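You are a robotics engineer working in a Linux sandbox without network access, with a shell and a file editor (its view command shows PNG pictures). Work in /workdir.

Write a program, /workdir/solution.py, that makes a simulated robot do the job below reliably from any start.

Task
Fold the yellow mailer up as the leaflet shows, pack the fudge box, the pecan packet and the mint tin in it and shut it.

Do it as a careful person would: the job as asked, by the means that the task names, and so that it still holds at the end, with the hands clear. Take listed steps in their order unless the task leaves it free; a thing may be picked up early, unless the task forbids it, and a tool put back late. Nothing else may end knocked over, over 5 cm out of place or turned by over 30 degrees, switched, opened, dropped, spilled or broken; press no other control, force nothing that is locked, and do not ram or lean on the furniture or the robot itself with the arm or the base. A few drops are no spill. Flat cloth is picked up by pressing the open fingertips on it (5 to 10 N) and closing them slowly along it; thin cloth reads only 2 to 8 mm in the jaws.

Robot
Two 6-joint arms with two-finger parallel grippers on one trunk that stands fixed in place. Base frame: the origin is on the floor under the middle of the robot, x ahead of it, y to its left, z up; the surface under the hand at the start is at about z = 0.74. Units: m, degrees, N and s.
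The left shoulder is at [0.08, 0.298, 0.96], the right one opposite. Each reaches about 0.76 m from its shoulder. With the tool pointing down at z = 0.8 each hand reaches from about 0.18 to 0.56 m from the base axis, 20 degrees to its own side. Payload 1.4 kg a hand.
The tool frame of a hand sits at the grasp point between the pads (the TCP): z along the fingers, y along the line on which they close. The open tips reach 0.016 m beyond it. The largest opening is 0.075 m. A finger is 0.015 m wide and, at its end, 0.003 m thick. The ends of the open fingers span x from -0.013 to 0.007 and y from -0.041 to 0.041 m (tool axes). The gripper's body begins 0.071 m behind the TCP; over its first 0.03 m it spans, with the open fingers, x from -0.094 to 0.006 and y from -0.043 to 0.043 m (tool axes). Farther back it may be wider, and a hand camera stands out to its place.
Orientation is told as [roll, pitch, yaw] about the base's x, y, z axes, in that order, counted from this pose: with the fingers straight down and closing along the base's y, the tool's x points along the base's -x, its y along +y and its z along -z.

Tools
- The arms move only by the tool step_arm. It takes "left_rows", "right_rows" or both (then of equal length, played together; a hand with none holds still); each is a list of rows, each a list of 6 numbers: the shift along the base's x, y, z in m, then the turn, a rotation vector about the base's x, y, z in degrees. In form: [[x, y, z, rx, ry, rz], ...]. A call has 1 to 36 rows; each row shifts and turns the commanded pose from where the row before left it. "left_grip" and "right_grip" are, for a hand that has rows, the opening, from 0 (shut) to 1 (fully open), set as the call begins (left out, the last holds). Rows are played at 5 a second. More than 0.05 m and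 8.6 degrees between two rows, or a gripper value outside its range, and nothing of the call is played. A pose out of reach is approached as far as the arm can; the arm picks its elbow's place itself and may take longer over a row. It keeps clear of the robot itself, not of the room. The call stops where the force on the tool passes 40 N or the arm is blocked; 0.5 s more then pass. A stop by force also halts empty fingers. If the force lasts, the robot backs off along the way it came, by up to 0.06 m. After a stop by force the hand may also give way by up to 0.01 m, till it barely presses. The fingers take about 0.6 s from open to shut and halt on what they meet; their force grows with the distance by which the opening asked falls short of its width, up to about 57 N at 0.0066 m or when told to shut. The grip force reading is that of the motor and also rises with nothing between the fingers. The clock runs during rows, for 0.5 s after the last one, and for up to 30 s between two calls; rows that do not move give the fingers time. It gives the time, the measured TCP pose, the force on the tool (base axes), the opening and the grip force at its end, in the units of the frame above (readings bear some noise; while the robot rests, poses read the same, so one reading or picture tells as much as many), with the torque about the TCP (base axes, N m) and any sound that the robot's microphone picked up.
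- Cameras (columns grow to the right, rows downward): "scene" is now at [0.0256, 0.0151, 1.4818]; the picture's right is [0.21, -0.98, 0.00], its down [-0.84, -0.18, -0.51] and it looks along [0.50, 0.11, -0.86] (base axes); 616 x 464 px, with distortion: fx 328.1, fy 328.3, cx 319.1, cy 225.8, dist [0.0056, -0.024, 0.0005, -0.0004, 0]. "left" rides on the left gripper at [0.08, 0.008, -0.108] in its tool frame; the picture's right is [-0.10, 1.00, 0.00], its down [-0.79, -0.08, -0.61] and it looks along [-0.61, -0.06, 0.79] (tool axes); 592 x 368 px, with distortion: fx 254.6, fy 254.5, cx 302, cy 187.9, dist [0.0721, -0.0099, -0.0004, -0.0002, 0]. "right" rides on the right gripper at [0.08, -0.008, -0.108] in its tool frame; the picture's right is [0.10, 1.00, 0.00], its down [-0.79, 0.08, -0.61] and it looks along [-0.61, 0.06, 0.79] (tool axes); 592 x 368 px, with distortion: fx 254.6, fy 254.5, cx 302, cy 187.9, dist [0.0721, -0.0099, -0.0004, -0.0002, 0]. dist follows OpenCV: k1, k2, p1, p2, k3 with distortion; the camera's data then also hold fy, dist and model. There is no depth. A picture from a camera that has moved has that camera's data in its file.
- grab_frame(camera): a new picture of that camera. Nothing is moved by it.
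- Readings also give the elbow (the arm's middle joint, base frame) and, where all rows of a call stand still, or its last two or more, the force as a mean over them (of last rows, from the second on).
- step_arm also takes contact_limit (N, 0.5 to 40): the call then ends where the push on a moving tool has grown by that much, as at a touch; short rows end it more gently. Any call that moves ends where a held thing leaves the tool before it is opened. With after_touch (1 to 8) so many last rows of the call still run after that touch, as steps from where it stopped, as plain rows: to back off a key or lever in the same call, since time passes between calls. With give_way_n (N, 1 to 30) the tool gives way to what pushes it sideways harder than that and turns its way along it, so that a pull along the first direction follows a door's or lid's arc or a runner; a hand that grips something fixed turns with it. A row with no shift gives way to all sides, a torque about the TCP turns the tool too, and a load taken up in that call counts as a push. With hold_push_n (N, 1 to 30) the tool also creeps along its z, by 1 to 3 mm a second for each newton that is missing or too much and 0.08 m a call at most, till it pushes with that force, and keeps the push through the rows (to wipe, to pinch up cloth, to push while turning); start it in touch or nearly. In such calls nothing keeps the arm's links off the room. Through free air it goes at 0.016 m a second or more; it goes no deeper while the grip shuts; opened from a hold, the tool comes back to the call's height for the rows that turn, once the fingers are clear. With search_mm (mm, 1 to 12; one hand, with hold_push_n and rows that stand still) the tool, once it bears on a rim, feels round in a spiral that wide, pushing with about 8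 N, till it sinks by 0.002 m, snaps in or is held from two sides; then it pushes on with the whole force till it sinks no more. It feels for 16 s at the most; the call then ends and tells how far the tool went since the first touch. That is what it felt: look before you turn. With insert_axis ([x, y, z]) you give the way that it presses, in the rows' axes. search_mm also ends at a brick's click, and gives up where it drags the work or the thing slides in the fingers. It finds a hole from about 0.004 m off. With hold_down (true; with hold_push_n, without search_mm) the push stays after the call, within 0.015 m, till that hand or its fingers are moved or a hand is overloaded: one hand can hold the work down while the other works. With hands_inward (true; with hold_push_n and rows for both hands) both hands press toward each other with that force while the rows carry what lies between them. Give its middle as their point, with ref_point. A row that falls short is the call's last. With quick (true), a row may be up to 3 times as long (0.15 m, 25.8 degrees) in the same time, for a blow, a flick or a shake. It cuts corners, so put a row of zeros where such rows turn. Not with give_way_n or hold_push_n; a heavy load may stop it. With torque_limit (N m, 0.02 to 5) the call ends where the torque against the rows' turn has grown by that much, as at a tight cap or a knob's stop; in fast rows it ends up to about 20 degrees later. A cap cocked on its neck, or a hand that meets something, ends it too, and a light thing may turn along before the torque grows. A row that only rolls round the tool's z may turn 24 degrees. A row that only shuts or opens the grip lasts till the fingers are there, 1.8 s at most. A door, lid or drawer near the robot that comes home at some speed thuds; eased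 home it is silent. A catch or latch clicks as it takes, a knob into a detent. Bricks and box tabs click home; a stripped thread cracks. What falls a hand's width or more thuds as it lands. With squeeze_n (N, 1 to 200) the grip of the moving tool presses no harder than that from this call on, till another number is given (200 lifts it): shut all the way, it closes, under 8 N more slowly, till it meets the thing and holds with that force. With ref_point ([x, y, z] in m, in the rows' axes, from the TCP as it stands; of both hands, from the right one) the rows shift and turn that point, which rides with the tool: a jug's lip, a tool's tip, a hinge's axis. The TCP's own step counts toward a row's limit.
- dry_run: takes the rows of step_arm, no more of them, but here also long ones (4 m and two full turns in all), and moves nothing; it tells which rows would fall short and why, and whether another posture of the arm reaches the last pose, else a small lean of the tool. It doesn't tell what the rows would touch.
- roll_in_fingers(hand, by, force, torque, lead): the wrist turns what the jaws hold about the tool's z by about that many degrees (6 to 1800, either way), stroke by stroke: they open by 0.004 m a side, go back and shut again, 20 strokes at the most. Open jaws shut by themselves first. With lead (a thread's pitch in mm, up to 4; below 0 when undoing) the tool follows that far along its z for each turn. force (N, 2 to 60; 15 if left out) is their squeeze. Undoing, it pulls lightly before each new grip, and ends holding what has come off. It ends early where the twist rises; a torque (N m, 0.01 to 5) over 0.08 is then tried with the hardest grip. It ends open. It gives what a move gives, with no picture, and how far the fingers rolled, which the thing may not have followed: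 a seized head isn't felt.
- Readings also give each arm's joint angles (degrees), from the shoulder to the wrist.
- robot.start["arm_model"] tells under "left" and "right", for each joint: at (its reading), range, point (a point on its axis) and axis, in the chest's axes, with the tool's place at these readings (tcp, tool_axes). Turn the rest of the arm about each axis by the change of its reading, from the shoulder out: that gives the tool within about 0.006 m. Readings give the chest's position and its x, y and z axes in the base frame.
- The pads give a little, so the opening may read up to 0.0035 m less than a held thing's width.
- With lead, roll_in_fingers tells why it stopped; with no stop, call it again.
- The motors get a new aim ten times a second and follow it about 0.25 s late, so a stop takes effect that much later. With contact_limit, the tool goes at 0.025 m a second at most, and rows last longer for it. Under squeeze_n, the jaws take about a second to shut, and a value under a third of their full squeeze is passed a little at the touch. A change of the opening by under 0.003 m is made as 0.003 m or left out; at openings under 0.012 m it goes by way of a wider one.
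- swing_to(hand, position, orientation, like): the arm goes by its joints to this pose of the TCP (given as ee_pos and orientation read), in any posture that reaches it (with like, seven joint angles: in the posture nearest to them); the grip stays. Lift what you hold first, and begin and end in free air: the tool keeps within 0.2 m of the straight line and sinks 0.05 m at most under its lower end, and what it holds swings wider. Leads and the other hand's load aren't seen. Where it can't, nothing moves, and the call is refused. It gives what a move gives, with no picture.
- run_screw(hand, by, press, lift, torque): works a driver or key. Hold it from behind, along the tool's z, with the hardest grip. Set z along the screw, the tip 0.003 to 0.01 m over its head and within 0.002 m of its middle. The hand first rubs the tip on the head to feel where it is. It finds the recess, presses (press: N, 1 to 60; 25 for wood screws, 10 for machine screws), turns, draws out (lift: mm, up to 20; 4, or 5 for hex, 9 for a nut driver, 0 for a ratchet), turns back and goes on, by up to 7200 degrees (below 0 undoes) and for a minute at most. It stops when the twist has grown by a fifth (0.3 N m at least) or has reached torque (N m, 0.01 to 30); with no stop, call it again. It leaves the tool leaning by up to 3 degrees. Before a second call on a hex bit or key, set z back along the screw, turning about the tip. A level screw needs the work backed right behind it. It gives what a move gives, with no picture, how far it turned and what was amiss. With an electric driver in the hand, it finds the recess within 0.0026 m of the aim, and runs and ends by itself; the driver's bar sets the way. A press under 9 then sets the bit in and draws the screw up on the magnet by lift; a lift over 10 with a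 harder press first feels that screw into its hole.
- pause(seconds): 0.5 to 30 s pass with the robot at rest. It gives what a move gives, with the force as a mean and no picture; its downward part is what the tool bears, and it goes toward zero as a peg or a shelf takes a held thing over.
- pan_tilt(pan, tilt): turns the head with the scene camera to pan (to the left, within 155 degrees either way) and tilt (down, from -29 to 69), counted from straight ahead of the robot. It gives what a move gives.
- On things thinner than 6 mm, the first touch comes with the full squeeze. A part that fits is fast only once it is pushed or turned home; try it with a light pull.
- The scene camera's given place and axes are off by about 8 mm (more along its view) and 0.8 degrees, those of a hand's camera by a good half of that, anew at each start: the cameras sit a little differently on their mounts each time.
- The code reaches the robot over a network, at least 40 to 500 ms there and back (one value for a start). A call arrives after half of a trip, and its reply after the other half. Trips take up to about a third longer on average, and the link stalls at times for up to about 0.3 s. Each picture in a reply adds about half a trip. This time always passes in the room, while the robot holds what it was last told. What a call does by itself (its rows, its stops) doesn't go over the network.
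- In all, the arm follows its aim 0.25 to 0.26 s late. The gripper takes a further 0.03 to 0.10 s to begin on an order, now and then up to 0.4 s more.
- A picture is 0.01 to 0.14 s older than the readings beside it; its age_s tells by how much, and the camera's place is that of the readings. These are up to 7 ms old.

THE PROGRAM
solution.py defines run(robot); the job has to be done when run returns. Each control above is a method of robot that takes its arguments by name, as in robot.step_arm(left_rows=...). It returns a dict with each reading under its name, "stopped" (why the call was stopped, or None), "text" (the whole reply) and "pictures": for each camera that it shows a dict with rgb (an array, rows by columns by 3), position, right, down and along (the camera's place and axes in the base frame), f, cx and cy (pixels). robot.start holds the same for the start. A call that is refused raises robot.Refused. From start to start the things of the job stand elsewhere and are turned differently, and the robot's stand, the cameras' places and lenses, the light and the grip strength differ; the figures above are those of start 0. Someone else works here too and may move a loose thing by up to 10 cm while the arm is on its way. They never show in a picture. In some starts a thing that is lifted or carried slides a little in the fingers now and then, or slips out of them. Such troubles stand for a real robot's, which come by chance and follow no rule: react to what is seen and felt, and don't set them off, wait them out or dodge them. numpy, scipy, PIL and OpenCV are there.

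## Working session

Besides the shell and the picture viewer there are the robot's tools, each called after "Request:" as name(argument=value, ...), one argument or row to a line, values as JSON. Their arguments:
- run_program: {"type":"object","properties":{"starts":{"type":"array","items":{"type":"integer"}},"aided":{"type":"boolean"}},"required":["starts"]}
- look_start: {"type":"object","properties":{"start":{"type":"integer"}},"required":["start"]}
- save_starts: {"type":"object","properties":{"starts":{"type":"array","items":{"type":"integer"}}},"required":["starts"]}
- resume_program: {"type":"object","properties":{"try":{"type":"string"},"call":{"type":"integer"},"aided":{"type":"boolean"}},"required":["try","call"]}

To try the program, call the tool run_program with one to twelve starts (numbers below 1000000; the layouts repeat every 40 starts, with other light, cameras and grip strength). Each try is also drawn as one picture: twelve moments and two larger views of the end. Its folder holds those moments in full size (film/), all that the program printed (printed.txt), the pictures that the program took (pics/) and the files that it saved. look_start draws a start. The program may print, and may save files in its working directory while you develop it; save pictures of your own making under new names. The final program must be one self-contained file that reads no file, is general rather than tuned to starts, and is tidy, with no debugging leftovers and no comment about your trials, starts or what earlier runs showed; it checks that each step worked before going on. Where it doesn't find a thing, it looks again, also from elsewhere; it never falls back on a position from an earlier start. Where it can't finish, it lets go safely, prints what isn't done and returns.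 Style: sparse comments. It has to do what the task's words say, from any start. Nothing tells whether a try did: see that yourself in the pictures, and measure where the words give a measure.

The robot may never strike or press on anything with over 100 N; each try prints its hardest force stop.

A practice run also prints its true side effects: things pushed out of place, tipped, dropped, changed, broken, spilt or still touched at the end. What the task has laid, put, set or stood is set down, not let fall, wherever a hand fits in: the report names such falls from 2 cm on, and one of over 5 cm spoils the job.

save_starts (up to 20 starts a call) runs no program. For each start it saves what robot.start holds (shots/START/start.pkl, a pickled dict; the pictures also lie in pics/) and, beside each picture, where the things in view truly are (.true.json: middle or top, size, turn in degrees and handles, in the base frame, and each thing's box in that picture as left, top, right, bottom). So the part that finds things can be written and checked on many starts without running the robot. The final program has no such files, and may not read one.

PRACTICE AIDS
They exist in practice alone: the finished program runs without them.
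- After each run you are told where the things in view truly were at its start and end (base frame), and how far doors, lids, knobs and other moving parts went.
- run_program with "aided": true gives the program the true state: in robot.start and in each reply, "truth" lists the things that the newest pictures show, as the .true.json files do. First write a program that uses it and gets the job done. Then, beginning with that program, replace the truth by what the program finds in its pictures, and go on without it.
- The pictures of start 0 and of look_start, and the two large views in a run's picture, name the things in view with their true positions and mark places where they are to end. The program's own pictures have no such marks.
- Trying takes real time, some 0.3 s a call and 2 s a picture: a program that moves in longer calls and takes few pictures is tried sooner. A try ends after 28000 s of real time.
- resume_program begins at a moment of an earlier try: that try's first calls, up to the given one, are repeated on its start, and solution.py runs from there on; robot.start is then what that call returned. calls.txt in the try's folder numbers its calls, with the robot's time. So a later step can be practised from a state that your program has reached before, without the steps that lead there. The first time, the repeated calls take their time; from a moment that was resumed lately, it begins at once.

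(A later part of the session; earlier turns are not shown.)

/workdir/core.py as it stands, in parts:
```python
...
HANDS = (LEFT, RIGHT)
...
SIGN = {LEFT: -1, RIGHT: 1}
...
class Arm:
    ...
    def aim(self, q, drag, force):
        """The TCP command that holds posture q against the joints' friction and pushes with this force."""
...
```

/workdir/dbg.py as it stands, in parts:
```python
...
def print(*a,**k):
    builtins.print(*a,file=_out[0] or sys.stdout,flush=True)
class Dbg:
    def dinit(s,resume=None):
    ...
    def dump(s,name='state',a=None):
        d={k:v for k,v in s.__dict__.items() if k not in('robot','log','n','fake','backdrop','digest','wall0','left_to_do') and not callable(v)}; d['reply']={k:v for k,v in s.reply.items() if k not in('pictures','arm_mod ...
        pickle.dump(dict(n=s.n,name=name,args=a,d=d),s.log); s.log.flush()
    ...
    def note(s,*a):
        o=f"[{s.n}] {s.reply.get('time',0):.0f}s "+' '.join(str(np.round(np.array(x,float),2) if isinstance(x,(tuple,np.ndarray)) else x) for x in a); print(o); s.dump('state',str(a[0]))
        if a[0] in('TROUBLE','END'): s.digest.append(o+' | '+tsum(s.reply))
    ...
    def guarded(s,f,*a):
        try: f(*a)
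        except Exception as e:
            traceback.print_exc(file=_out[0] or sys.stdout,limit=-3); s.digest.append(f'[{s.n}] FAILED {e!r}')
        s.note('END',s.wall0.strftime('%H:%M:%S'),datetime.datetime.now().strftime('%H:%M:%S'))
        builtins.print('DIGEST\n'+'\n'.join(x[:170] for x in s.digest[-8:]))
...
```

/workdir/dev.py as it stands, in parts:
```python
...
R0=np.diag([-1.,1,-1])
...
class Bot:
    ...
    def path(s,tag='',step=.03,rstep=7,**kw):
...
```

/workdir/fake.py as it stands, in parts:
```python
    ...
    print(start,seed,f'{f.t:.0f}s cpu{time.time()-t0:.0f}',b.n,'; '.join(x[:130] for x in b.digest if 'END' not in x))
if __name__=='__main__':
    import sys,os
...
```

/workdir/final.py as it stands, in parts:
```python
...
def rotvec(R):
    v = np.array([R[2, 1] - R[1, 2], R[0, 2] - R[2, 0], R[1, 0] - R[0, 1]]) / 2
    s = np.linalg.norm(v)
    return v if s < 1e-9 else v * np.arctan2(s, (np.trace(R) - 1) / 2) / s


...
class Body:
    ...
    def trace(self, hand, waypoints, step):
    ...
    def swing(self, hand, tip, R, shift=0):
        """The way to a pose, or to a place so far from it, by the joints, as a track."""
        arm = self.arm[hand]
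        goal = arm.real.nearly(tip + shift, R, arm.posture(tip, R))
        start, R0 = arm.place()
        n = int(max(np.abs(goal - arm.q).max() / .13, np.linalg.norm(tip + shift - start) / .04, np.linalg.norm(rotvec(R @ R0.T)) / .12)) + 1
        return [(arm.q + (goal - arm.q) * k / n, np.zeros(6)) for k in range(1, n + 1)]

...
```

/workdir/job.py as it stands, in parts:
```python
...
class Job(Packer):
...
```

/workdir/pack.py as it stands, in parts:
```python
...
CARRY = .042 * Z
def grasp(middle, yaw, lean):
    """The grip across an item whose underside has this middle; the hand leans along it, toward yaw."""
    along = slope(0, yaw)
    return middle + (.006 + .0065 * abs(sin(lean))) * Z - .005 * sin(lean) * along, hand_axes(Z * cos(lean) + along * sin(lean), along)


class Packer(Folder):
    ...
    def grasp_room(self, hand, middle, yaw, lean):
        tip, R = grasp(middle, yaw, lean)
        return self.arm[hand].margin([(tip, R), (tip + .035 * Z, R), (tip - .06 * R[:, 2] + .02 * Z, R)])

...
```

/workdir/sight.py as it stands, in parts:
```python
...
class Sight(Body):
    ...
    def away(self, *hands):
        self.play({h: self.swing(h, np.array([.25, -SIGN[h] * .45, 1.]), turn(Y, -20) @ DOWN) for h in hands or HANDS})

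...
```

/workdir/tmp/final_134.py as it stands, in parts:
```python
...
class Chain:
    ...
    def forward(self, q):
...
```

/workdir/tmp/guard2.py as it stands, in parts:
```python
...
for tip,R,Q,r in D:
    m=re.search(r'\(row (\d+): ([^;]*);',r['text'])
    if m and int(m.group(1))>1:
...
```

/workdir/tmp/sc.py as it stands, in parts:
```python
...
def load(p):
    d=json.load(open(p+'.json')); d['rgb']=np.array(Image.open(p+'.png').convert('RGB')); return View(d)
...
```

Request:
run_program(
  starts=[4011],
  aided=true,
)

```text
start 4011: the program ran to its end; ended at 137 s after 102 calls; force stops 0; side effects: none; picture: runs/137_start4011/film.png
truly, at the start (base frame, m): yellow mailer middle [0.362, -0.248, 0.741], turned -30.0 degrees; fudge box middle [0.251, 0.009, 0.749], turned -111.0 degrees; yellow mailer inside top [0.364, -0.245, 0.743], turned -30.0 degrees; pecan packet middle [0.229, 0.19, 0.748], turned -83.0 degrees; mint tin middle [0.195, -0.486, 0.748], turned 102.0 degrees; yellow mailer left back ear middle [0.306, -0.117, 0.741], turned to 0.0 degrees (shut 90.0, open 0.0); yellow mailer left lid wing middle [0.356, -0.047, 0.741], turned to 0.0 degrees (shut 90.0, open 0.0); yellow mailer left inner wall middle [0.191, -0.149, 0.741], turned to 0.0 degrees (shut 90.0, open 0.0); yellow mailer left wall top middle [0.222, -0.167, 0.741], turned to 0.0 degrees (shut 90.0, open 0.0); yellow mailer left outer wall middle [0.253, -0.185, 0.741], turned to -0.0 degrees (shut 90.0, open 0.0); yellow mailer front wall middle [0.318, -0.323, 0.741], turned to 0.0 degrees (shut 90.0, open 0.0); yellow mailer left front ear middle [0.22, -0.265, 0.741], turned to -0.0 degrees (shut 90.0, open 0.0); yellow mailer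 right front ear middle [0.417, -0.379, 0.741], turned to -0.0 degrees (shut 90.0, open 0.0); yellow mailer back wall middle [0.405, -0.173, 0.741], turned to -0.0 degrees (shut 90.0, open 0.0); yellow mailer lid middle [0.448, -0.1, 0.741], turned to -0.0 degrees (shut 90.0, open 0.0); yellow mailer tuck flap middle [0.488, -0.029, 0.741], turned to -0.0 degrees (shut 90.0, open 0.0)
truly, at the end (base frame, m): yellow mailer middle [0.362, -0.248, 0.741], turned -30.0 degrees; fudge box middle [0.251, 0.009, 0.749], turned -111.0 degrees; yellow mailer inside top [0.364, -0.245, 0.743], turned -30.0 degrees; pecan packet middle [0.229, 0.19, 0.748], turned -83.0 degrees; mint tin middle [0.195, -0.486, 0.748], turned 102.0 degrees; yellow mailer front wall middle [0.318, -0.323, 0.741], turned to 0.0 degrees (shut 90.0, open 0.0); yellow mailer left front ear middle [0.22, -0.265, 0.741], turned to -0.0 degrees (shut 90.0, open 0.0); yellow mailer right front ear middle [0.417, -0.379, 0.741], turned to -0.0 degrees (shut 90.0, open 0.0); yellow mailer left outer wall middle [0.253, -0.185, 0.741], turned to -0.0 degrees (shut 90.0, open 0.0); yellow mailer right outer wall middle [0.471, -0.311, 0.741], turned to -0.0 degrees (shut 90.0, open 0.0); yellow mailer left wall top middle [0.222, -0.167, 0.741], turned to 0.0 degrees (shut 90.0, open 0.0); yellow mailer right wall top middle [0.502, -0.329, 0.741], turned to 0.0 degrees (shut 90.0, open 0.0); yellow mailer left inner wall middle [0.191, -0.149, 0.741], turned to 0.0 degrees (shut 90.0, open 0.0); yellow mailer right inner wall middle [0.532, -0.347, 0.741], turned to 0.0 degrees (shut 90.0, open 0.0); yellow mailer back wall middle [0.405, -0.173, 0.741], turned to -0.0 degrees (shut 90.0, open 0.0);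 yellow mailer left back ear middle [0.306, -0.117, 0.741], turned to 0.0 degrees (shut 90.0, open 0.0)
truly, parts that move: yellow mailer left back ear turns from 90 (shut) to 0 (open) degrees: 0 at the start, 0 to 0 on the way, 0 at the end; yellow mailer left lid wing turns from 90 (shut) to 0 (open) degrees: 0 at the start, 0 to 0 on the way, 0 at the end; yellow mailer left inner wall turns from 90 (shut) to 0 (open) degrees: 0 at the start, 0 to 0 on the way, 0 at the end; yellow mailer left wall top turns from 90 (shut) to 0 (open) degrees: 0 at the start, 0 to 0 on the way, 0 at the end; yellow mailer left outer wall turns from 90 (shut) to 0 (open) degrees: -0 at the start, -0 to -0 on the way, -0 at the end; yellow mailer front wall turns from 90 (shut) to 0 (open) degrees: 0 at the start, 0 to 0 on the way, 0 at the end; yellow mailer left front ear turns from 90 (shut) to 0 (open) degrees: -0 at the start, -0 to -0 on the way, -0 at the end; yellow mailer right front ear turns from 90 (shut) to 0 (open) degrees: -0 at the start, -0 to -0 on the way, -0 at the end
DIGEST
[84] 137s END 15:17:51 15:19:49 | M[0.362, -0.248, 0.741] y-30 t0
```

```bash
cd /workdir; cp tmp/final_134.py solution.py; grep -v "^\[" runs/137_start4011/dbg.txt | cut -c1-330; grep follow runs/137_start4011/dbg.txt | cut -c1-150
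```

```text
  <37> left hand out of reach, approached as far as the arm can: row 9 (row 9: the arm would meet the robot's body; short by 0.007 m and 2.0 degrees)
  <39> left hand out of reach, approached as far as the arm can: row 1 (row 1: the arm would meet the robot's body; short by 0.005 m and 1.0 degrees)
  <40> left hand out of reach, approached as far as the arm can: row 2 (row 2: the arm would meet the robot's body; short by 0.006 m and 0.0 degrees)
  <41> left hand out of reach, approached as far as the arm can: row 2 (row 2: the arm would meet the robot's body; short by 0.006 m and 0.0 degrees)
  <42> left hand out of reach, approached as far as the arm can: row 2 (row 2: the arm would meet the robot's body; short by 0.005 m and 0.0 degrees)
FAIL left 0.249 0.42 134 13 a move fell short [ -55.    4.  136.   48.   61. -103.]
  <47> left hand out of reach, approached as far as the arm can: row 6 (row 6: the arm would meet the robot's body; short by 0.005 m and 1.0 degrees)
DRY 9 left hand would fall short: row 1, 2, 3, 4, 5, 6, 7, 8, 9 (row 1: the arm would meet the robot's body; short by 0.006 m and 1.0 degrees; another posture of the arm reaches the last pose)
OK left 0.249 0.42 160 1 [-55. -10. 151.  32.  61. -75.]
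DRY 9 every row is in reach
OK left 0.27 0.42 135 17 [-51.   5. 136.  45.  60. -99.]
DRY 9 every row is in reach
OK left 0.27 0.46 135 13 [ -56.   13.  127.   49.   61. -105.]
DRY 9 every row is in reach
OK left 0.29 0.42 135 17 [-47.   7. 134.  42.  60. -95.]
DRY 9 every row is in reach
OK left 0.29 0.38 135 10 [-40.   0. 142.  38.  60. -87.]
DRY 9 every row is in reach
OK left 0.29 0.42 160 4 [-46.  -5. 148.  25.  62. -64.]
DRY 9 every row is in reach
OK left 0.31 0.38 135 13 [-37.   3. 139.  35.  60. -83.]
DRY 9 left hand would fall short: row 4, 5, 6, 7, 8, 9 (row 4: the arm would meet the robot's body; short by 0.01 m and 0.0 degrees; no clear posture reaches the last pose from here; it does with the tool turned by [-12.0, 5.0, -8.0] degrees about the base axes)
OK left 0.31 0.38 160 -1 [-33. -10. 152.  19.  66. -50.]
  <65> right hand out of reach, approached as far as the arm can: row 9 (row 9: the arm would meet the robot's body; short by 0.003 m and 1.0 degrees)
DRY 9 right hand would fall short: row 2, 3, 4, 5, 6, 7, 8, 9 (row 2: the arm would meet the robot's body; short by 0.007 m and 0.0 degrees; another posture of the arm reaches the last pose)
OK right 0.249 0.42 134 6 [ -57.    3.  139.   48.   56. -100.]
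DRY 9 right hand would fall short: row 3, 4, 5, 6, 7, 9 (row 3: the arm would meet the robot's body; short by 0.01 m and 0.0 degrees; another posture of the arm reaches the last pose)
OK right 0.249 0.42 160 -2 [-57. -11. 152.  33.  57. -69.]
DRY 9 every row is in reach
OK right 0.27 0.42 135 10 [-53.   5. 137.  45.  56. -94.]
DRY 9 every row is in reach
OK right 0.27 0.46 135 5 [ -58.   12.  128.   50.   56. -100.]
DRY 9 every row is in reach
OK right 0.29 0.42 135 14 [-49.   6. 135.  43.  56. -89.]
DRY 9 every row is in reach
OK right 0.29 0.38 135 9 [-42.  -1. 143.  38.  56. -81.]
DRY 9 every row is in reach
OK right 0.29 0.42 160 1 [-47.  -6. 149.  26.  59. -58.]
DRY 9 every row is in reach
OK right 0.31 0.38 135 9 [-39.   2. 140.  36.  56. -77.]
DRY 9 right hand would fall short: row 2, 3, 4, 5, 6, 7, 8, 9 (row 2: the arm would meet the robot's body; short by 0.008 m and 0.0 degrees; no clear posture reaches the last pose from here; it does with the tool turned by [-4.0, 14.0, 1.0] degrees about the base axes)
OK right 0.31 0.38 160 -4 [-35. -10. 153.  20.  62. -45.]
```

```bash
cd /workdir; cat > solution.py <<'E'
import sys; sys.path.insert(0,'/workdir')
from dbg import *
from job import *
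class B(Dbg,Job):
    def test(s):
        s.away()
        rng=np.random.default_rng(1); out=[]; t0=datetime.datetime.now()
        while len(out)<1300 and (datetime.datetime.now()-t0).seconds<270:
            hand=HANDS[len(out)%2]; sg=-SIGN[hand]; arm=s.arm[hand]
            x,y,yaw,lean=rng.uniform(.17,.36),rng.uniform(.05,.54),rng.uniform(0,360),rng.choice([33,33,33,33,0,0,12,24,-15,-30])
            m=np.array([x,sg*y,TABLE]); a=sg*yaw
            room=s.grasp_room(hand,m,a,lean)
            if room<3 or room>24: continue
            tip,R=grasp(m,a,lean)
            try:
                track=s.swing(hand,tip,R,.02*Z-.06*R[:,2])
                track=track[::-1][::2][::-1]
                q0=arm.q; arm.q=track[-1][0]
                try: track+=s.trace(hand,[(tip-.04*R[:,2],R),(tip,R),(tip+CARRY,R)],.05)
                finally: arm.q=q0
            except Trouble: continue
            rows=[]; p0,R0=arm.command
            for q,f in track:
                p,Rr=arm.aim(q,np.zeros(6),f); rows.append(np.r_[p-p0,np.degrees(rotvec(Rr@R0.T))].tolist()); p0,R0=p,Rr
            try: text=s.robot.dry_run(**{hand+'_rows':rows})['text']
            except Exception as e: text='REFUSED '+str(e)
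            out.append(dict(hand=hand,x=x,y=y,yaw=yaw,lean=lean,room=room,q=[t[0] for t in track],text=text))
        pickle.dump(out,open('map.pkl','wb'))
        s.note(len(out))
def run(robot):
    b=B(robot); b.dinit(); b.guarded(b.test)
E
```

```text
(no output)
```

Request:
run_program(
  starts=[4011],
  aided=true,
)

```text
start 4011: the program ran to its end; ended at 254 s after 1120 calls; force stops 0; side effects: none; picture: runs/138_start4011/film.png
truly, at the start (base frame, m): yellow mailer middle [0.362, -0.248, 0.741], turned -30.0 degrees; fudge box middle [0.251, 0.009, 0.749], turned -111.0 degrees; yellow mailer inside top [0.364, -0.245, 0.743], turned -30.0 degrees; pecan packet middle [0.229, 0.19, 0.748], turned -83.0 degrees; mint tin middle [0.195, -0.486, 0.748], turned 102.0 degrees; yellow mailer left back ear middle [0.306, -0.117, 0.741], turned to 0.0 degrees (shut 90.0, open 0.0); yellow mailer left lid wing middle [0.356, -0.047, 0.741], turned to 0.0 degrees (shut 90.0, open 0.0); yellow mailer left inner wall middle [0.191, -0.149, 0.741], turned to 0.0 degrees (shut 90.0, open 0.0); yellow mailer left wall top middle [0.222, -0.167, 0.741], turned to 0.0 degrees (shut 90.0, open 0.0); yellow mailer left outer wall middle [0.253, -0.185, 0.741], turned to -0.0 degrees (shut 90.0, open 0.0); yellow mailer front wall middle [0.318, -0.323, 0.741], turned to 0.0 degrees (shut 90.0, open 0.0); yellow mailer left front ear middle [0.22, -0.265, 0.741], turned to -0.0 degrees (shut 90.0, open 0.0); yellow mailer right front ear middle [0.417, -0.379, 0.741], turned to -0.0 degrees (shut 90.0, open 0.0); yellow mailer back wall middle [0.405, -0.173, 0.741], turned to -0.0 degrees (shut 90.0, open 0.0); yellow mailer lid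 middle [0.448, -0.1, 0.741], turned to -0.0 degrees (shut 90.0, open 0.0); yellow mailer tuck flap middle [0.488, -0.029, 0.741], turned to -0.0 degrees (shut 90.0, open 0.0)
truly, at the end (base frame, m): yellow mailer middle [0.362, -0.248, 0.741], turned -30.0 degrees; fudge box middle [0.251, 0.009, 0.749], turned -111.0 degrees; yellow mailer inside top [0.364, -0.245, 0.743], turned -30.0 degrees; pecan packet middle [0.229, 0.19, 0.748], turned -83.0 degrees; mint tin middle [0.195, -0.486, 0.748], turned 102.0 degrees; yellow mailer front wall middle [0.318, -0.323, 0.741], turned to 0.0 degrees (shut 90.0, open 0.0); yellow mailer left front ear middle [0.22, -0.265, 0.741], turned to -0.0 degrees (shut 90.0, open 0.0); yellow mailer right front ear middle [0.417, -0.379, 0.741], turned to -0.0 degrees (shut 90.0, open 0.0); yellow mailer left outer wall middle [0.253, -0.185, 0.741], turned to -0.0 degrees (shut 90.0, open 0.0); yellow mailer right outer wall middle [0.471, -0.311, 0.741], turned to -0.0 degrees (shut 90.0, open 0.0); yellow mailer left wall top middle [0.222, -0.167, 0.741], turned to 0.0 degrees (shut 90.0, open 0.0); yellow mailer right wall top middle [0.502, -0.329, 0.741], turned to 0.0 degrees (shut 90.0, open 0.0); yellow mailer left inner wall middle [0.191, -0.149, 0.741], turned to 0.0 degrees (shut 90.0, open 0.0); yellow mailer right inner wall middle [0.532, -0.347, 0.741], turned to 0.0 degrees (shut 90.0, open 0.0); yellow mailer back wall middle [0.405, -0.173, 0.741], turned to -0.0 degrees (shut 90.0, open 0.0); yellow mailer left back ear middle [0.306, -0.117, 0.741], turned to 0.0 degrees (shut 90.0, open 0.0)
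truly, parts that move: yellow mailer left back ear turns from 90 (shut) to 0 (open) degrees: 0 at the start, 0 to 0 on the way, 0 at the end; yellow mailer left lid wing turns from 90 (shut) to 0 (open) degrees: 0 at the start, 0 to 0 on the way, 0 at the end; yellow mailer left inner wall turns from 90 (shut) to 0 (open) degrees: 0 at the start, 0 to 0 on the way, 0 at the end; yellow mailer left wall top turns from 90 (shut) to 0 (open) degrees: 0 at the start, 0 to 0 on the way, 0 at the end; yellow mailer left outer wall turns from 90 (shut) to 0 (open) degrees: -0 at the start, -0 to -0 on the way, -0 at the end; yellow mailer front wall turns from 90 (shut) to 0 (open) degrees: 0 at the start, 0 to 0 on the way, 0 at the end; yellow mailer left front ear turns from 90 (shut) to 0 (open) degrees: -0 at the start, -0 to -0 on the way, -0 at the end; yellow mailer right front ear turns from 90 (shut) to 0 (open) degrees: -0 at the start, -0 to -0 on the way, -0 at the end
DIGEST
[1] 4s END 15:25:29 15:30:03 | M[0.362, -0.248, 0.741] y-30 t0
```

```bash
cd /workdir; cp tmp/final_134.py solution.py; cat > tmp/map.py <<'E'
import sys; sys.path.insert(0,'/workdir')
import pickle,re,numpy as np,collections
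from job import *
np.set_printoptions(precision=3,suppress=True,linewidth=200)
M=pickle.load(open('/workdir/runs/138_start4011/map.pkl','rb'))
st=pickle.load(open('/workdir/shots/7011/start.pkl','rb'))
class R: start=st
j=Job(R())
if __name__=='__main__':
    print(len(M),collections.Counter(re.sub(r'[-\d.]+(, [-\d.]+)*','N',m['text'])[:150] for m in M).most_common(12))
    for m in sorted(M,key=lambda m:-m['room']):
        if 'short' in m['text']:
            k=int(re.search(r'\(row (\d+)',m['text'])[1]); q=m['q'][k-1]; arm=j.arm[m['hand']]
            tip,Rr=arm.read.forward(q)[:2]; w,c=tip+np.array([(0,0,-.2),(.083,0,-.128)])@Rr.T
            print(m['hand'][0],f"{m['x']:.2f} {m['y']:.2f} {m['yaw']:.0f} L{m['lean']} room {m['room']:.0f} row {k}/{len(m['q'])} r{arm.room(q):.0f}",np.degrees(q).round().astype(int),'tip',tip.round(2),'c',c.round(2),re.search(r'row \d+: ([^;]*); short by ([\d.]+)',m['text']).groups()[0][-12:],re.search(r'short by ([\d.]+)',m['text'])[1])
E
python3 tmp/map.py | head -120
```

```text
1119 [('every row is in reach', 1015), ("left hand would fall short: row N (row N: the arm would meet the robot's body; short by N m and N degrees; no clear posture reaches the last pose from", 41), ("right hand would fall short: row N (row N: the arm would meet the robot's body; short by N m and N degrees; no clear posture reaches the last pose fro", 24), ("left hand would fall short: row N (row N: the arm would meet the robot's body; short by N m and N degrees; another posture of the arm reaches the last", 21), ("right hand would fall short: row N (row N: the arm would meet the robot's body; short by N m and N degrees; another posture of the arm reaches the las", 18)]
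l 0.17 0.49 152 L-30 room 23 row 7/8 r27 [-30  33 134  31 115 -54] tip [0.17 0.49 0.75] c [0.16 0.49 0.9 ] robot's body 0.011
l 0.19 0.42 244 L-30 room 20 row 9/9 r20 [-51  34 118  58  83  11] tip [0.19 0.42 0.79] c [0.19 0.41 0.94] robot's body 0.018
r 0.19 0.41 229 L-30 room 19 row 8/8 r19 [-43  33 119  58  87   5] tip [ 0.19 -0.41  0.79] c [ 0.19 -0.4   0.94] robot's body 0.016
r 0.25 0.40 314 L0 room 18 row 11/13 r18 [-39   4 146  30  90  95] tip [ 0.25 -0.4   0.79] c [ 0.31 -0.34  0.91] robot's body 0.01
l 0.19 0.37 226 L-30 room 18 row 7/8 r18 [-37  38 125  46  86   8] tip [0.19 0.37 0.75] c [0.18 0.37 0.9 ] robot's body 0.004
l 0.23 0.48 162 L24 room 18 row 4/6 r18 [-59   5 145  24  67 -75] tip [0.21 0.48 0.79] c [0.09 0.52 0.87] robot's body 0.017
l 0.17 0.49 133 L-30 room 17 row 6/8 r18 [-22  20 142  30 118 -66] tip [0.19 0.48 0.78] c [0.18 0.48 0.94] robot's body 0.038
l 0.22 0.46 152 L33 room 16 row 4/7 r20 [-69   0 141  43  57 -98] tip [0.19 0.47 0.82] c [0.07 0.54 0.88] robot's body 0.008
l 0.22 0.47 151 L12 room 16 row 4/6 r18 [-48   6 142  29  78 -76] tip [0.21 0.47 0.79] c [0.12 0.53 0.89] robot's body 0.012
r 0.19 0.35 231 L-30 room 16 row 7/9 r21 [-36  31 126  52  83  13] tip [ 0.2  -0.36  0.78] c [ 0.19 -0.35  0.94] robot's body 0.018
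l 0.19 0.42 148 L-30 room 16 row 8/8 r16 [-13  23 135  44 111 -41] tip [0.19 0.42 0.79] c [0.18 0.43 0.94] robot's body 0.016
l 0.19 0.32 151 L-30 room 16 row 8/8 r16 [  9  25 134  50 100 -17] tip [0.19 0.32 0.79] c [0.18 0.33 0.94] robot's body 0.012
r 0.19 0.31 150 L-30 room 16 row 8/8 r16 [ 14  25 133  51  98 -15] tip [ 0.19 -0.31  0.79] c [ 0.18 -0.31  0.94] robot's body 0.013
l 0.17 0.45 323 L-30 room 15 row 11/14 r18 [-92  17 134  49  67  47] tip [0.15 0.47 0.82] c [0.16 0.46 0.97] robot's body 0.006
r 0.17 0.49 154 L0 room 15 row 4/6 r15 [-48   7 143  31  90 -75] tip [ 0.17 -0.49  0.79] c [ 0.1  -0.53  0.91] robot's body 0.017
r 0.19 0.26 152 L-30 room 14 row 8/8 r14 [ 23  27 129  53  93  -4] tip [ 0.18 -0.26  0.79] c [ 0.18 -0.26  0.94] robot's body 0.016
r 0.18 0.48 161 L0 room 14 row 4/6 r14 [-46   8 141  31  90 -66] tip [ 0.18 -0.48  0.79] c [ 0.1  -0.51  0.91] robot's body 0.021
r 0.21 0.47 306 L33 room 14 row 12/13 r21 [-33  16 146  20 123  95] tip [ 0.21 -0.47  0.75] c [ 0.29 -0.36  0.81] robot's body 0.027
r 0.21 0.47 306 L33 room 13 row 12/13 r21 [-32  16 146  21 123  95] tip [ 0.21 -0.47  0.75] c [ 0.29 -0.36  0.81] robot's body 0.025
l 0.20 0.45 127 L-30 room 13 row 8/9 r13 [-12  28 145  21 117 -63] tip [0.2  0.45 0.75] c [0.19 0.46 0.9 ] robot's body 0.006
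l 0.28 0.45 343 L-30 room 13 row 12/15 r15 [-71   5 147  26  60  92] tip [0.25 0.46 0.82] c [0.26 0.46 0.97] robot's body 0.006
l 0.20 0.39 288 L-30 room 13 row 7/12 r12 [-63  12 125  58  73  17] tip [0.2  0.43 0.85] c [0.17 0.4  1.  ] robot's body 0.005
l 0.22 0.43 300 L0 room 13 row 10/12 r13 [-51   5 145  30  90  69] tip [0.22 0.43 0.79] c [0.26 0.36 0.91] robot's body 0.039
l 0.20 0.48 123 L0 room 12 row 7/8 r12 [-42  14 148  18  90 -99] tip [0.2  0.48 0.75] c [0.15 0.55 0.87] robot's body 0.043
r 0.19 0.48 126 L-15 room 12 row 6/8 r14 [-30   8 147  27 105 -84] tip [ 0.19 -0.48  0.79] c [ 0.16 -0.51  0.93] robot's body 0.039
r 0.19 0.48 145 L0 room 12 row 4/6 r12 [-44   6 143  31  90 -79] tip [ 0.19 -0.48  0.79] c [ 0.12 -0.53  0.91] robot's body 0.022
l 0.22 0.43 111 L0 room 12 row 7/9 r12 [-28   0 150  30  90 -97] tip [0.22 0.43 0.79] c [0.19 0.51 0.91] robot's body 0.024
r 0.20 0.48 119 L0 room 12 row 6/8 r12 [ -42    4  146   30   90 -103] tip [ 0.2  -0.48  0.79] c [ 0.16 -0.55  0.91] robot's body 0.023
l 0.24 0.40 312 L0 room 11 row 11/13 r11 [-41   1 149  30  90  91] tip [0.24 0.4  0.79] c [0.29 0.34 0.91] robot's body 0.022
l 0.23 0.41 311 L-30 room 11 row 9/13 r18 [-69  11 135  48  66  46] tip [0.22 0.43 0.83] c [0.21 0.41 0.99] robot's body 0.005
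r 0.24 0.42 332 L0 room 11 row 13/15 r11 [-45   1 148  30  90 107] tip [ 0.24 -0.42  0.79] c [ 0.31 -0.39  0.91] robot's body 0.019
r 0.17 0.36 235 L-30 room 11 row 6/9 r18 [-43  25 123  61  84  11] tip [ 0.19 -0.38  0.82] c [ 0.18 -0.37  0.97] robot's body 0.022
l 0.18 0.45 329 L12 room 11 row 11/14 r13 [-48  -8 144  46 102 101] tip [0.19 0.44 0.83] c [0.28 0.39 0.93] robot's body 0.017
l 0.18 0.28 217 L-30 room 11 row 7/8 r11 [-14  32 138  38  79  20] tip [0.18 0.28 0.75] c [0.17 0.27 0.9 ] robot's body 0.018
l 0.23 0.43 143 L24 room 11 row 5/7 r14 [-50   2 147  29  66 -87] tip [0.22 0.44 0.79] c [0.12 0.51 0.87] robot's body 0.035
l 0.21 0.45 301 L12 room 10 row 10/12 r10 [-44   1 148  29 102  77] tip [0.21 0.44 0.79] c [0.27 0.35 0.89] robot's body 0.04
l 0.23 0.41 294 L12 room 10 row 10/12 r10 [-31   0 148  31 102  84] tip [0.23 0.4  0.79] c [0.28 0.3  0.89] robot's body 0.005
l 0.18 0.32 139 L-30 room 10 row 6/8 r17 [ 19  27 134  48 101 -19] tip [0.19 0.3  0.78] c [0.19 0.31 0.94] robot's body 0.018
l 0.25 0.35 312 L0 room 10 row 11/13 r10 [-28  -2 152  30  90 105] tip [0.25 0.35 0.79] c [0.31 0.29 0.91] robot's body 0.012
r 0.22 0.45 341 L0 room 9 row 13/15 r9 [-54   1 149  30  90 107] tip [ 0.22 -0.45  0.79] c [ 0.3  -0.42  0.91] robot's body 0.03
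r 0.24 0.35 283 L-30 room 9 row 10/12 r11 [-52  24 136  40  67  47] tip [ 0.24 -0.37  0.78] c [ 0.24 -0.36  0.94] robot's body 0.037
l 0.23 0.51 246 L12 room 9 row 7/8 r11 [-51  19 138  11  93  15] tip [0.23 0.51 0.75] c [0.19 0.41 0.86] robot's body 0.005
r 0.24 0.37 287 L12 room 9 row 11/12 r9 [-23   9 152  18 102  84] tip [ 0.24 -0.37  0.75] c [ 0.27 -0.27  0.86] robot's body 0.026
l 0.24 0.49 231 L12 room 9 row 6/7 r12 [-47  18 139  10  91   4] tip [0.24 0.49 0.75] c [0.17 0.41 0.86] robot's body 0.012
r 0.18 0.34 251 L-30 room 9 row 6/10 r12 [-47  15 127  59  79  11] tip [ 0.2  -0.38  0.84] c [ 0.17 -0.37  0.99] robot's body 0.012
r 0.33 0.51 210 L33 room 9 row 6/8 r12 [-41  10 146  -8  84  -9] tip [ 0.31 -0.5   0.78] c [ 0.19 -0.43  0.85] robot's body 0.019
r 0.21 0.45 295 L12 room 9 row 10/12 r9 [-45   0 148  28 101  70] tip [ 0.21 -0.44  0.79] c [ 0.25 -0.35  0.89] robot's body 0.038
l 0.23 0.41 133 L24 room 8 row 5/7 r13 [-47   2 148  32  66 -95] tip [0.22 0.42 0.79] c [0.13 0.52 0.87] robot's body 0.042
l 0.23 0.37 290 L-15 room 7 row 10/12 r9 [-49   9 146  33  77  61] tip [0.23 0.38 0.79] c [0.25 0.33 0.93] robot's body 0.041
l 0.18 0.49 181 L33 room 7 row 4/6 r7 [-79   1 152  19  58 -76] tip [0.16 0.49 0.78] c [0.02 0.49 0.85] robot's body 0.03
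l 0.22 0.19 255 L0 room 7 row 11/13 r7 [ 22  -3 152  30  90  97] tip [0.22 0.19 0.79] c [0.2  0.11 0.91] robot's body 0.021
l 0.25 0.41 127 L33 room 7 row 6/8 r10 [ -52   10  141   38   58 -108] tip [0.24 0.43 0.78] c [0.15 0.54 0.85] robot's body 0.035
r 0.22 0.40 268 L-30 room 7 row 10/11 r11 [-52  37 126  42  73  31] tip [ 0.22 -0.39  0.75] c [ 0.22 -0.39  0.9 ] robot's body 0.005
l 0.26 0.42 153 L33 room 7 row 4/6 r8 [-53   1 152  20  58 -77] tip [0.24 0.43 0.78] c [0.11 0.49 0.85] robot's body 0.025
l 0.21 0.25 99 L-30 room 7 row 8/10 r8 [ 48  29 129  48 106 -29] tip [0.22 0.23 0.78] c [0.22 0.24 0.94] robot's body 0.017
l 0.26 0.40 331 L-15 room 7 row 13/15 r9 [-52   2 154  22  75  99] tip [0.25 0.41 0.79] c [0.29 0.38 0.93] robot's body 0.035
r 0.34 0.16 196 L33 room 7 row 8/10 r2 [ 40  10 143   7 117  51] tip [ 0.32 -0.15  0.78] c [ 0.19 -0.11  0.85] robot's body 0.019
r 0.32 0.15 214 L33 room 7 row 10/12 r4 [ 45  15 135  23 122  78] tip [ 0.31 -0.14  0.78] c [ 0.19 -0.06  0.85] robot's body 0.018
l 0.26 0.40 144 L33 room 7 row 5/7 r10 [-50   2 151  24  57 -85] tip [0.24 0.42 0.78] c [0.13 0.5  0.85] robot's body 0.028
l 0.22 0.42 140 L24 room 7 row 4/7 r9 [-54  -8 146  44  66 -94] tip [0.2  0.43 0.82] c [0.1  0.51 0.91] robot's body 0.017
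r 0.30 0.23 222 L33 room 7 row 9/11 r3 [ 35   6 147  18 122  74] tip [ 0.29 -0.22  0.78] c [ 0.19 -0.12  0.85] robot's body 0.021
l 0.20 0.47 136 L24 room 6 row 6/8 r8 [ -63   10  139   39   67 -110] tip [0.19 0.48 0.79] c [0.1  0.57 0.87] robot's body 0.013
l 0.20 0.43 333 L0 room 6 row 12/15 r6 [-56 -10 147  43  90  97] tip [0.2  0.43 0.83] c [0.27 0.4  0.95] robot's body 0.015
r 0.20 0.43 302 L33 room 6 row 12/14 r10 [-17   5 148  37 122 108] tip [ 0.21 -0.41  0.78] c [ 0.29 -0.29  0.85] robot's body 0.017
r 0.20 0.42 335 L0 room 6 row 12/15 r6 [-53 -12 149  44  90 102] tip [ 0.2  -0.42  0.83] c [ 0.28 -0.39  0.95] robot's body 0.01
l 0.20 0.45 300 L0 room 6 row 9/12 r6 [-58  -1 139  42  90  62] tip [0.2  0.45 0.83] c [0.24 0.38 0.95] robot's body 0.009
l 0.24 0.41 313 L-15 room 6 row 10/13 r6 [-58   1 142  41  76  75] tip [0.23 0.42 0.83] c [0.27 0.39 0.97] robot's body 0.004
l 0.34 0.08 185 L33 room 6 row 8/10 r-0 [ 50  18 132   9 116  50] tip [0.32 0.07 0.78] c [0.18 0.06 0.85] robot's body 0.021
l 0.23 0.07 107 L12 room 6 row 8/10 r6 [ 54  13 133  22  86 -19] tip [0.23 0.08 0.79] c [0.19 0.18 0.89] robot's body 0.015
l 0.30 0.26 226 L33 room 6 row 9/11 r2 [ 30   2 151  18 122  73] tip [0.28 0.24 0.78] c [0.19 0.14 0.85] robot's body 0.021
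r 0.24 0.53 220 L24 room 6 row 6/7 r10 [-53  17 145  -5  85 -12] tip [ 0.24 -0.53  0.75] c [ 0.15 -0.45  0.83] robot's body 0.037
l 0.28 0.17 234 L33 room 6 row 11/13 r3 [ 48  16 134  38 122 104] tip [0.27 0.16 0.78] c [0.19 0.05 0.85] robot's body 0.019
l 0.28 0.41 191 L12 room 5 row 5/6 r10 [-26  15 145   9  87 -14] tip [0.28 0.41 0.75] c [0.17 0.38 0.86] robot's body 0.014
r 0.22 0.45 345 L0 room 5 row 14/16 r5 [-52   1 149  30  90 113] tip [ 0.22 -0.45  0.79] c [ 0.3  -0.42  0.91] robot's body 0.025
r 0.31 0.54 218 L33 room 5 row 6/8 r9 [-45  10 146  -9  86  -6] tip [ 0.29 -0.52  0.78] c [ 0.18 -0.44  0.85] robot's body 0.022
l 0.21 0.46 140 L33 room 5 row 7/8 r14 [ -62   18  143   26   58 -104] tip [0.22 0.46 0.75] c [0.11 0.55 0.81] robot's body 0.039
l 0.24 0.23 284 L0 room 5 row 12/14 r5 [  9  -6 155  31  90 113] tip [0.24 0.23 0.79] c [0.26 0.15 0.91] robot's body 0.01
l 0.23 0.47 236 L12 room 5 row 7/8 r9 [-44  15 145   9  92  11] tip [0.23 0.47 0.75] c [0.17 0.38 0.86] robot's body 0.013
r 0.34 0.10 184 L33 room 5 row 8/10 r-1 [ 46  14 138   5 115  45] tip [ 0.32 -0.1   0.78] c [ 0.18 -0.09  0.85] robot's body 0.022
r 0.33 0.15 200 L33 room 5 row 8/10 r-0 [ 44  12 140  12 119  60] tip [ 0.31 -0.14  0.78] c [ 0.18 -0.09  0.85] robot's body 0.021
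r 0.20 0.49 285 L33 room 5 row 9/11 r5 [-32   0 154  15 121  69] tip [ 0.21 -0.47  0.78] c [ 0.24 -0.33  0.85] robot's body 0.025
r 0.31 0.09 144 L33 room 5 row 7/9 r0 [ 42   7 150  -9  93   5] tip [ 0.29 -0.1   0.78] c [ 0.18 -0.18  0.85] robot's body 0.02
l 0.18 0.39 303 L-30 room 5 row 8/13 r4 [-73   9 131  55  72  21] tip [0.17 0.44 0.85] c [0.15 0.4  0.99] robot's body 0.015
l 0.21 0.28 129 L-15 room 5 row 7/8 r5 [ 23  21 144  28  97 -28] tip [0.21 0.28 0.75] c [0.18 0.32 0.89] robot's body 0.014
r 0.25 0.22 240 L24 room 4 row 12/13 r4 [ 32  12 149  20 114  92] tip [ 0.26 -0.22  0.75] c [ 0.19 -0.11  0.83] robot's body 0.035
l 0.30 0.08 223 L33 room 4 row 11/13 r2 [ 57  27 116  43 122 102] tip [0.29 0.07 0.78] c [ 0.18 -0.03  0.85] robot's body 0.022
l 0.30 0.08 224 L33 room 4 row 11/13 r3 [ 57  29 114  44 122 103] tip [0.29 0.06 0.78] c [ 0.19 -0.03  0.85] robot's body 0.019
l 0.22 0.20 259 L0 room 4 row 11/13 r4 [ 19  -5 154  30  90  98] tip [0.22 0.2  0.79] c [0.2  0.12 0.91] robot's body 0.023
l 0.31 0.15 200 L24 room 4 row 9/10 r4 [ 37  19 139   8 110  55] tip [0.31 0.15 0.75] c [0.19 0.11 0.83] robot's body 0.03
l 0.30 0.17 224 L33 room 4 row 10/12 r0 [ 47  14 137  30 123  90] tip [0.28 0.16 0.78] c [0.18 0.06 0.85] robot's body 0.022
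r 0.23 0.34 287 L12 room 4 row 12/13 r4 [-15   6 156  19 102  92] tip [ 0.23 -0.34  0.75] c [ 0.26 -0.24  0.86] robot's body 0.038
l 0.23 0.30 100 L33 room 4 row 7/9 r8 [ -26    1  152   37   58 -109] tip [0.23 0.31 0.78] c [0.21 0.45 0.85] robot's body 0.03
l 0.20 0.26 121 L-15 room 4 row 6/8 r7 [ 32  13 141  39  97 -27] tip [0.21 0.26 0.79] c [0.18 0.3  0.93] robot's body 0.024
r 0.19 0.41 320 L12 room 4 row 11/14 r6 [-38 -13 147  47 102 102] tip [ 0.2  -0.41  0.83] c [ 0.28 -0.34  0.93] robot's body 0.011
l 0.23 0.11 74 L33 room 4 row 10/11 r4 [ 34  14 149   5  59 -68] tip [0.23 0.11 0.75] c [0.27 0.24 0.81] robot's body 0.006
l 0.31 0.07 176 L24 room 4 row 9/10 r4 [ 46  26 129   7 106  40] tip [0.32 0.07 0.75] c [0.19 0.08 0.83] robot's body 0.034
r 0.27 0.32 63 L-15 room 4 row 10/12 r4 [ 22   0 155  23 105 -94] tip [ 0.27 -0.31  0.79] c [ 0.29 -0.35  0.93] robot's body 0.031
r 0.18 0.20 136 L-15 room 4 row 6/9 r8 [ 41  13 128  53  91  -3] tip [ 0.19 -0.19  0.83] c [ 0.16 -0.22  0.97] robot's body 0.006
l 0.23 0.42 129 L33 room 4 row 5/8 r4 [ -60    4  138   51   59 -114] tip [0.21 0.44 0.82] c [0.12 0.55 0.88] robot's body 0.013
r 0.22 0.51 235 L12 room 3 row 7/8 r6 [-53  18 139  10  90   1] tip [ 0.22 -0.51  0.75] c [ 0.16 -0.42  0.86] robot's body 0.014
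r 0.23 0.38 122 L33 room 3 row 5/8 r3 [ -53    0  142   51   59 -115] tip [ 0.21 -0.41  0.82] c [ 0.14 -0.52  0.88] robot's body 0.014
r 0.25 0.11 70 L12 room 3 row 11/12 r3 [ 46  20 136  18  79 -64] tip [ 0.25 -0.11  0.75] c [ 0.28 -0.21  0.86] robot's body 0.011
l 0.26 0.30 295 L-30 room 3 row 9/12 r5 [-46   6 147  39  62  66] tip [0.25 0.33 0.82] c [0.25 0.32 0.97] robot's body 0.02
r 0.31 0.14 209 L33 room 3 row 9/11 r-2 [ 48  15 135  22 122  75] tip [ 0.3  -0.13  0.78] c [ 0.18 -0.06  0.85] robot's body 0.023
```

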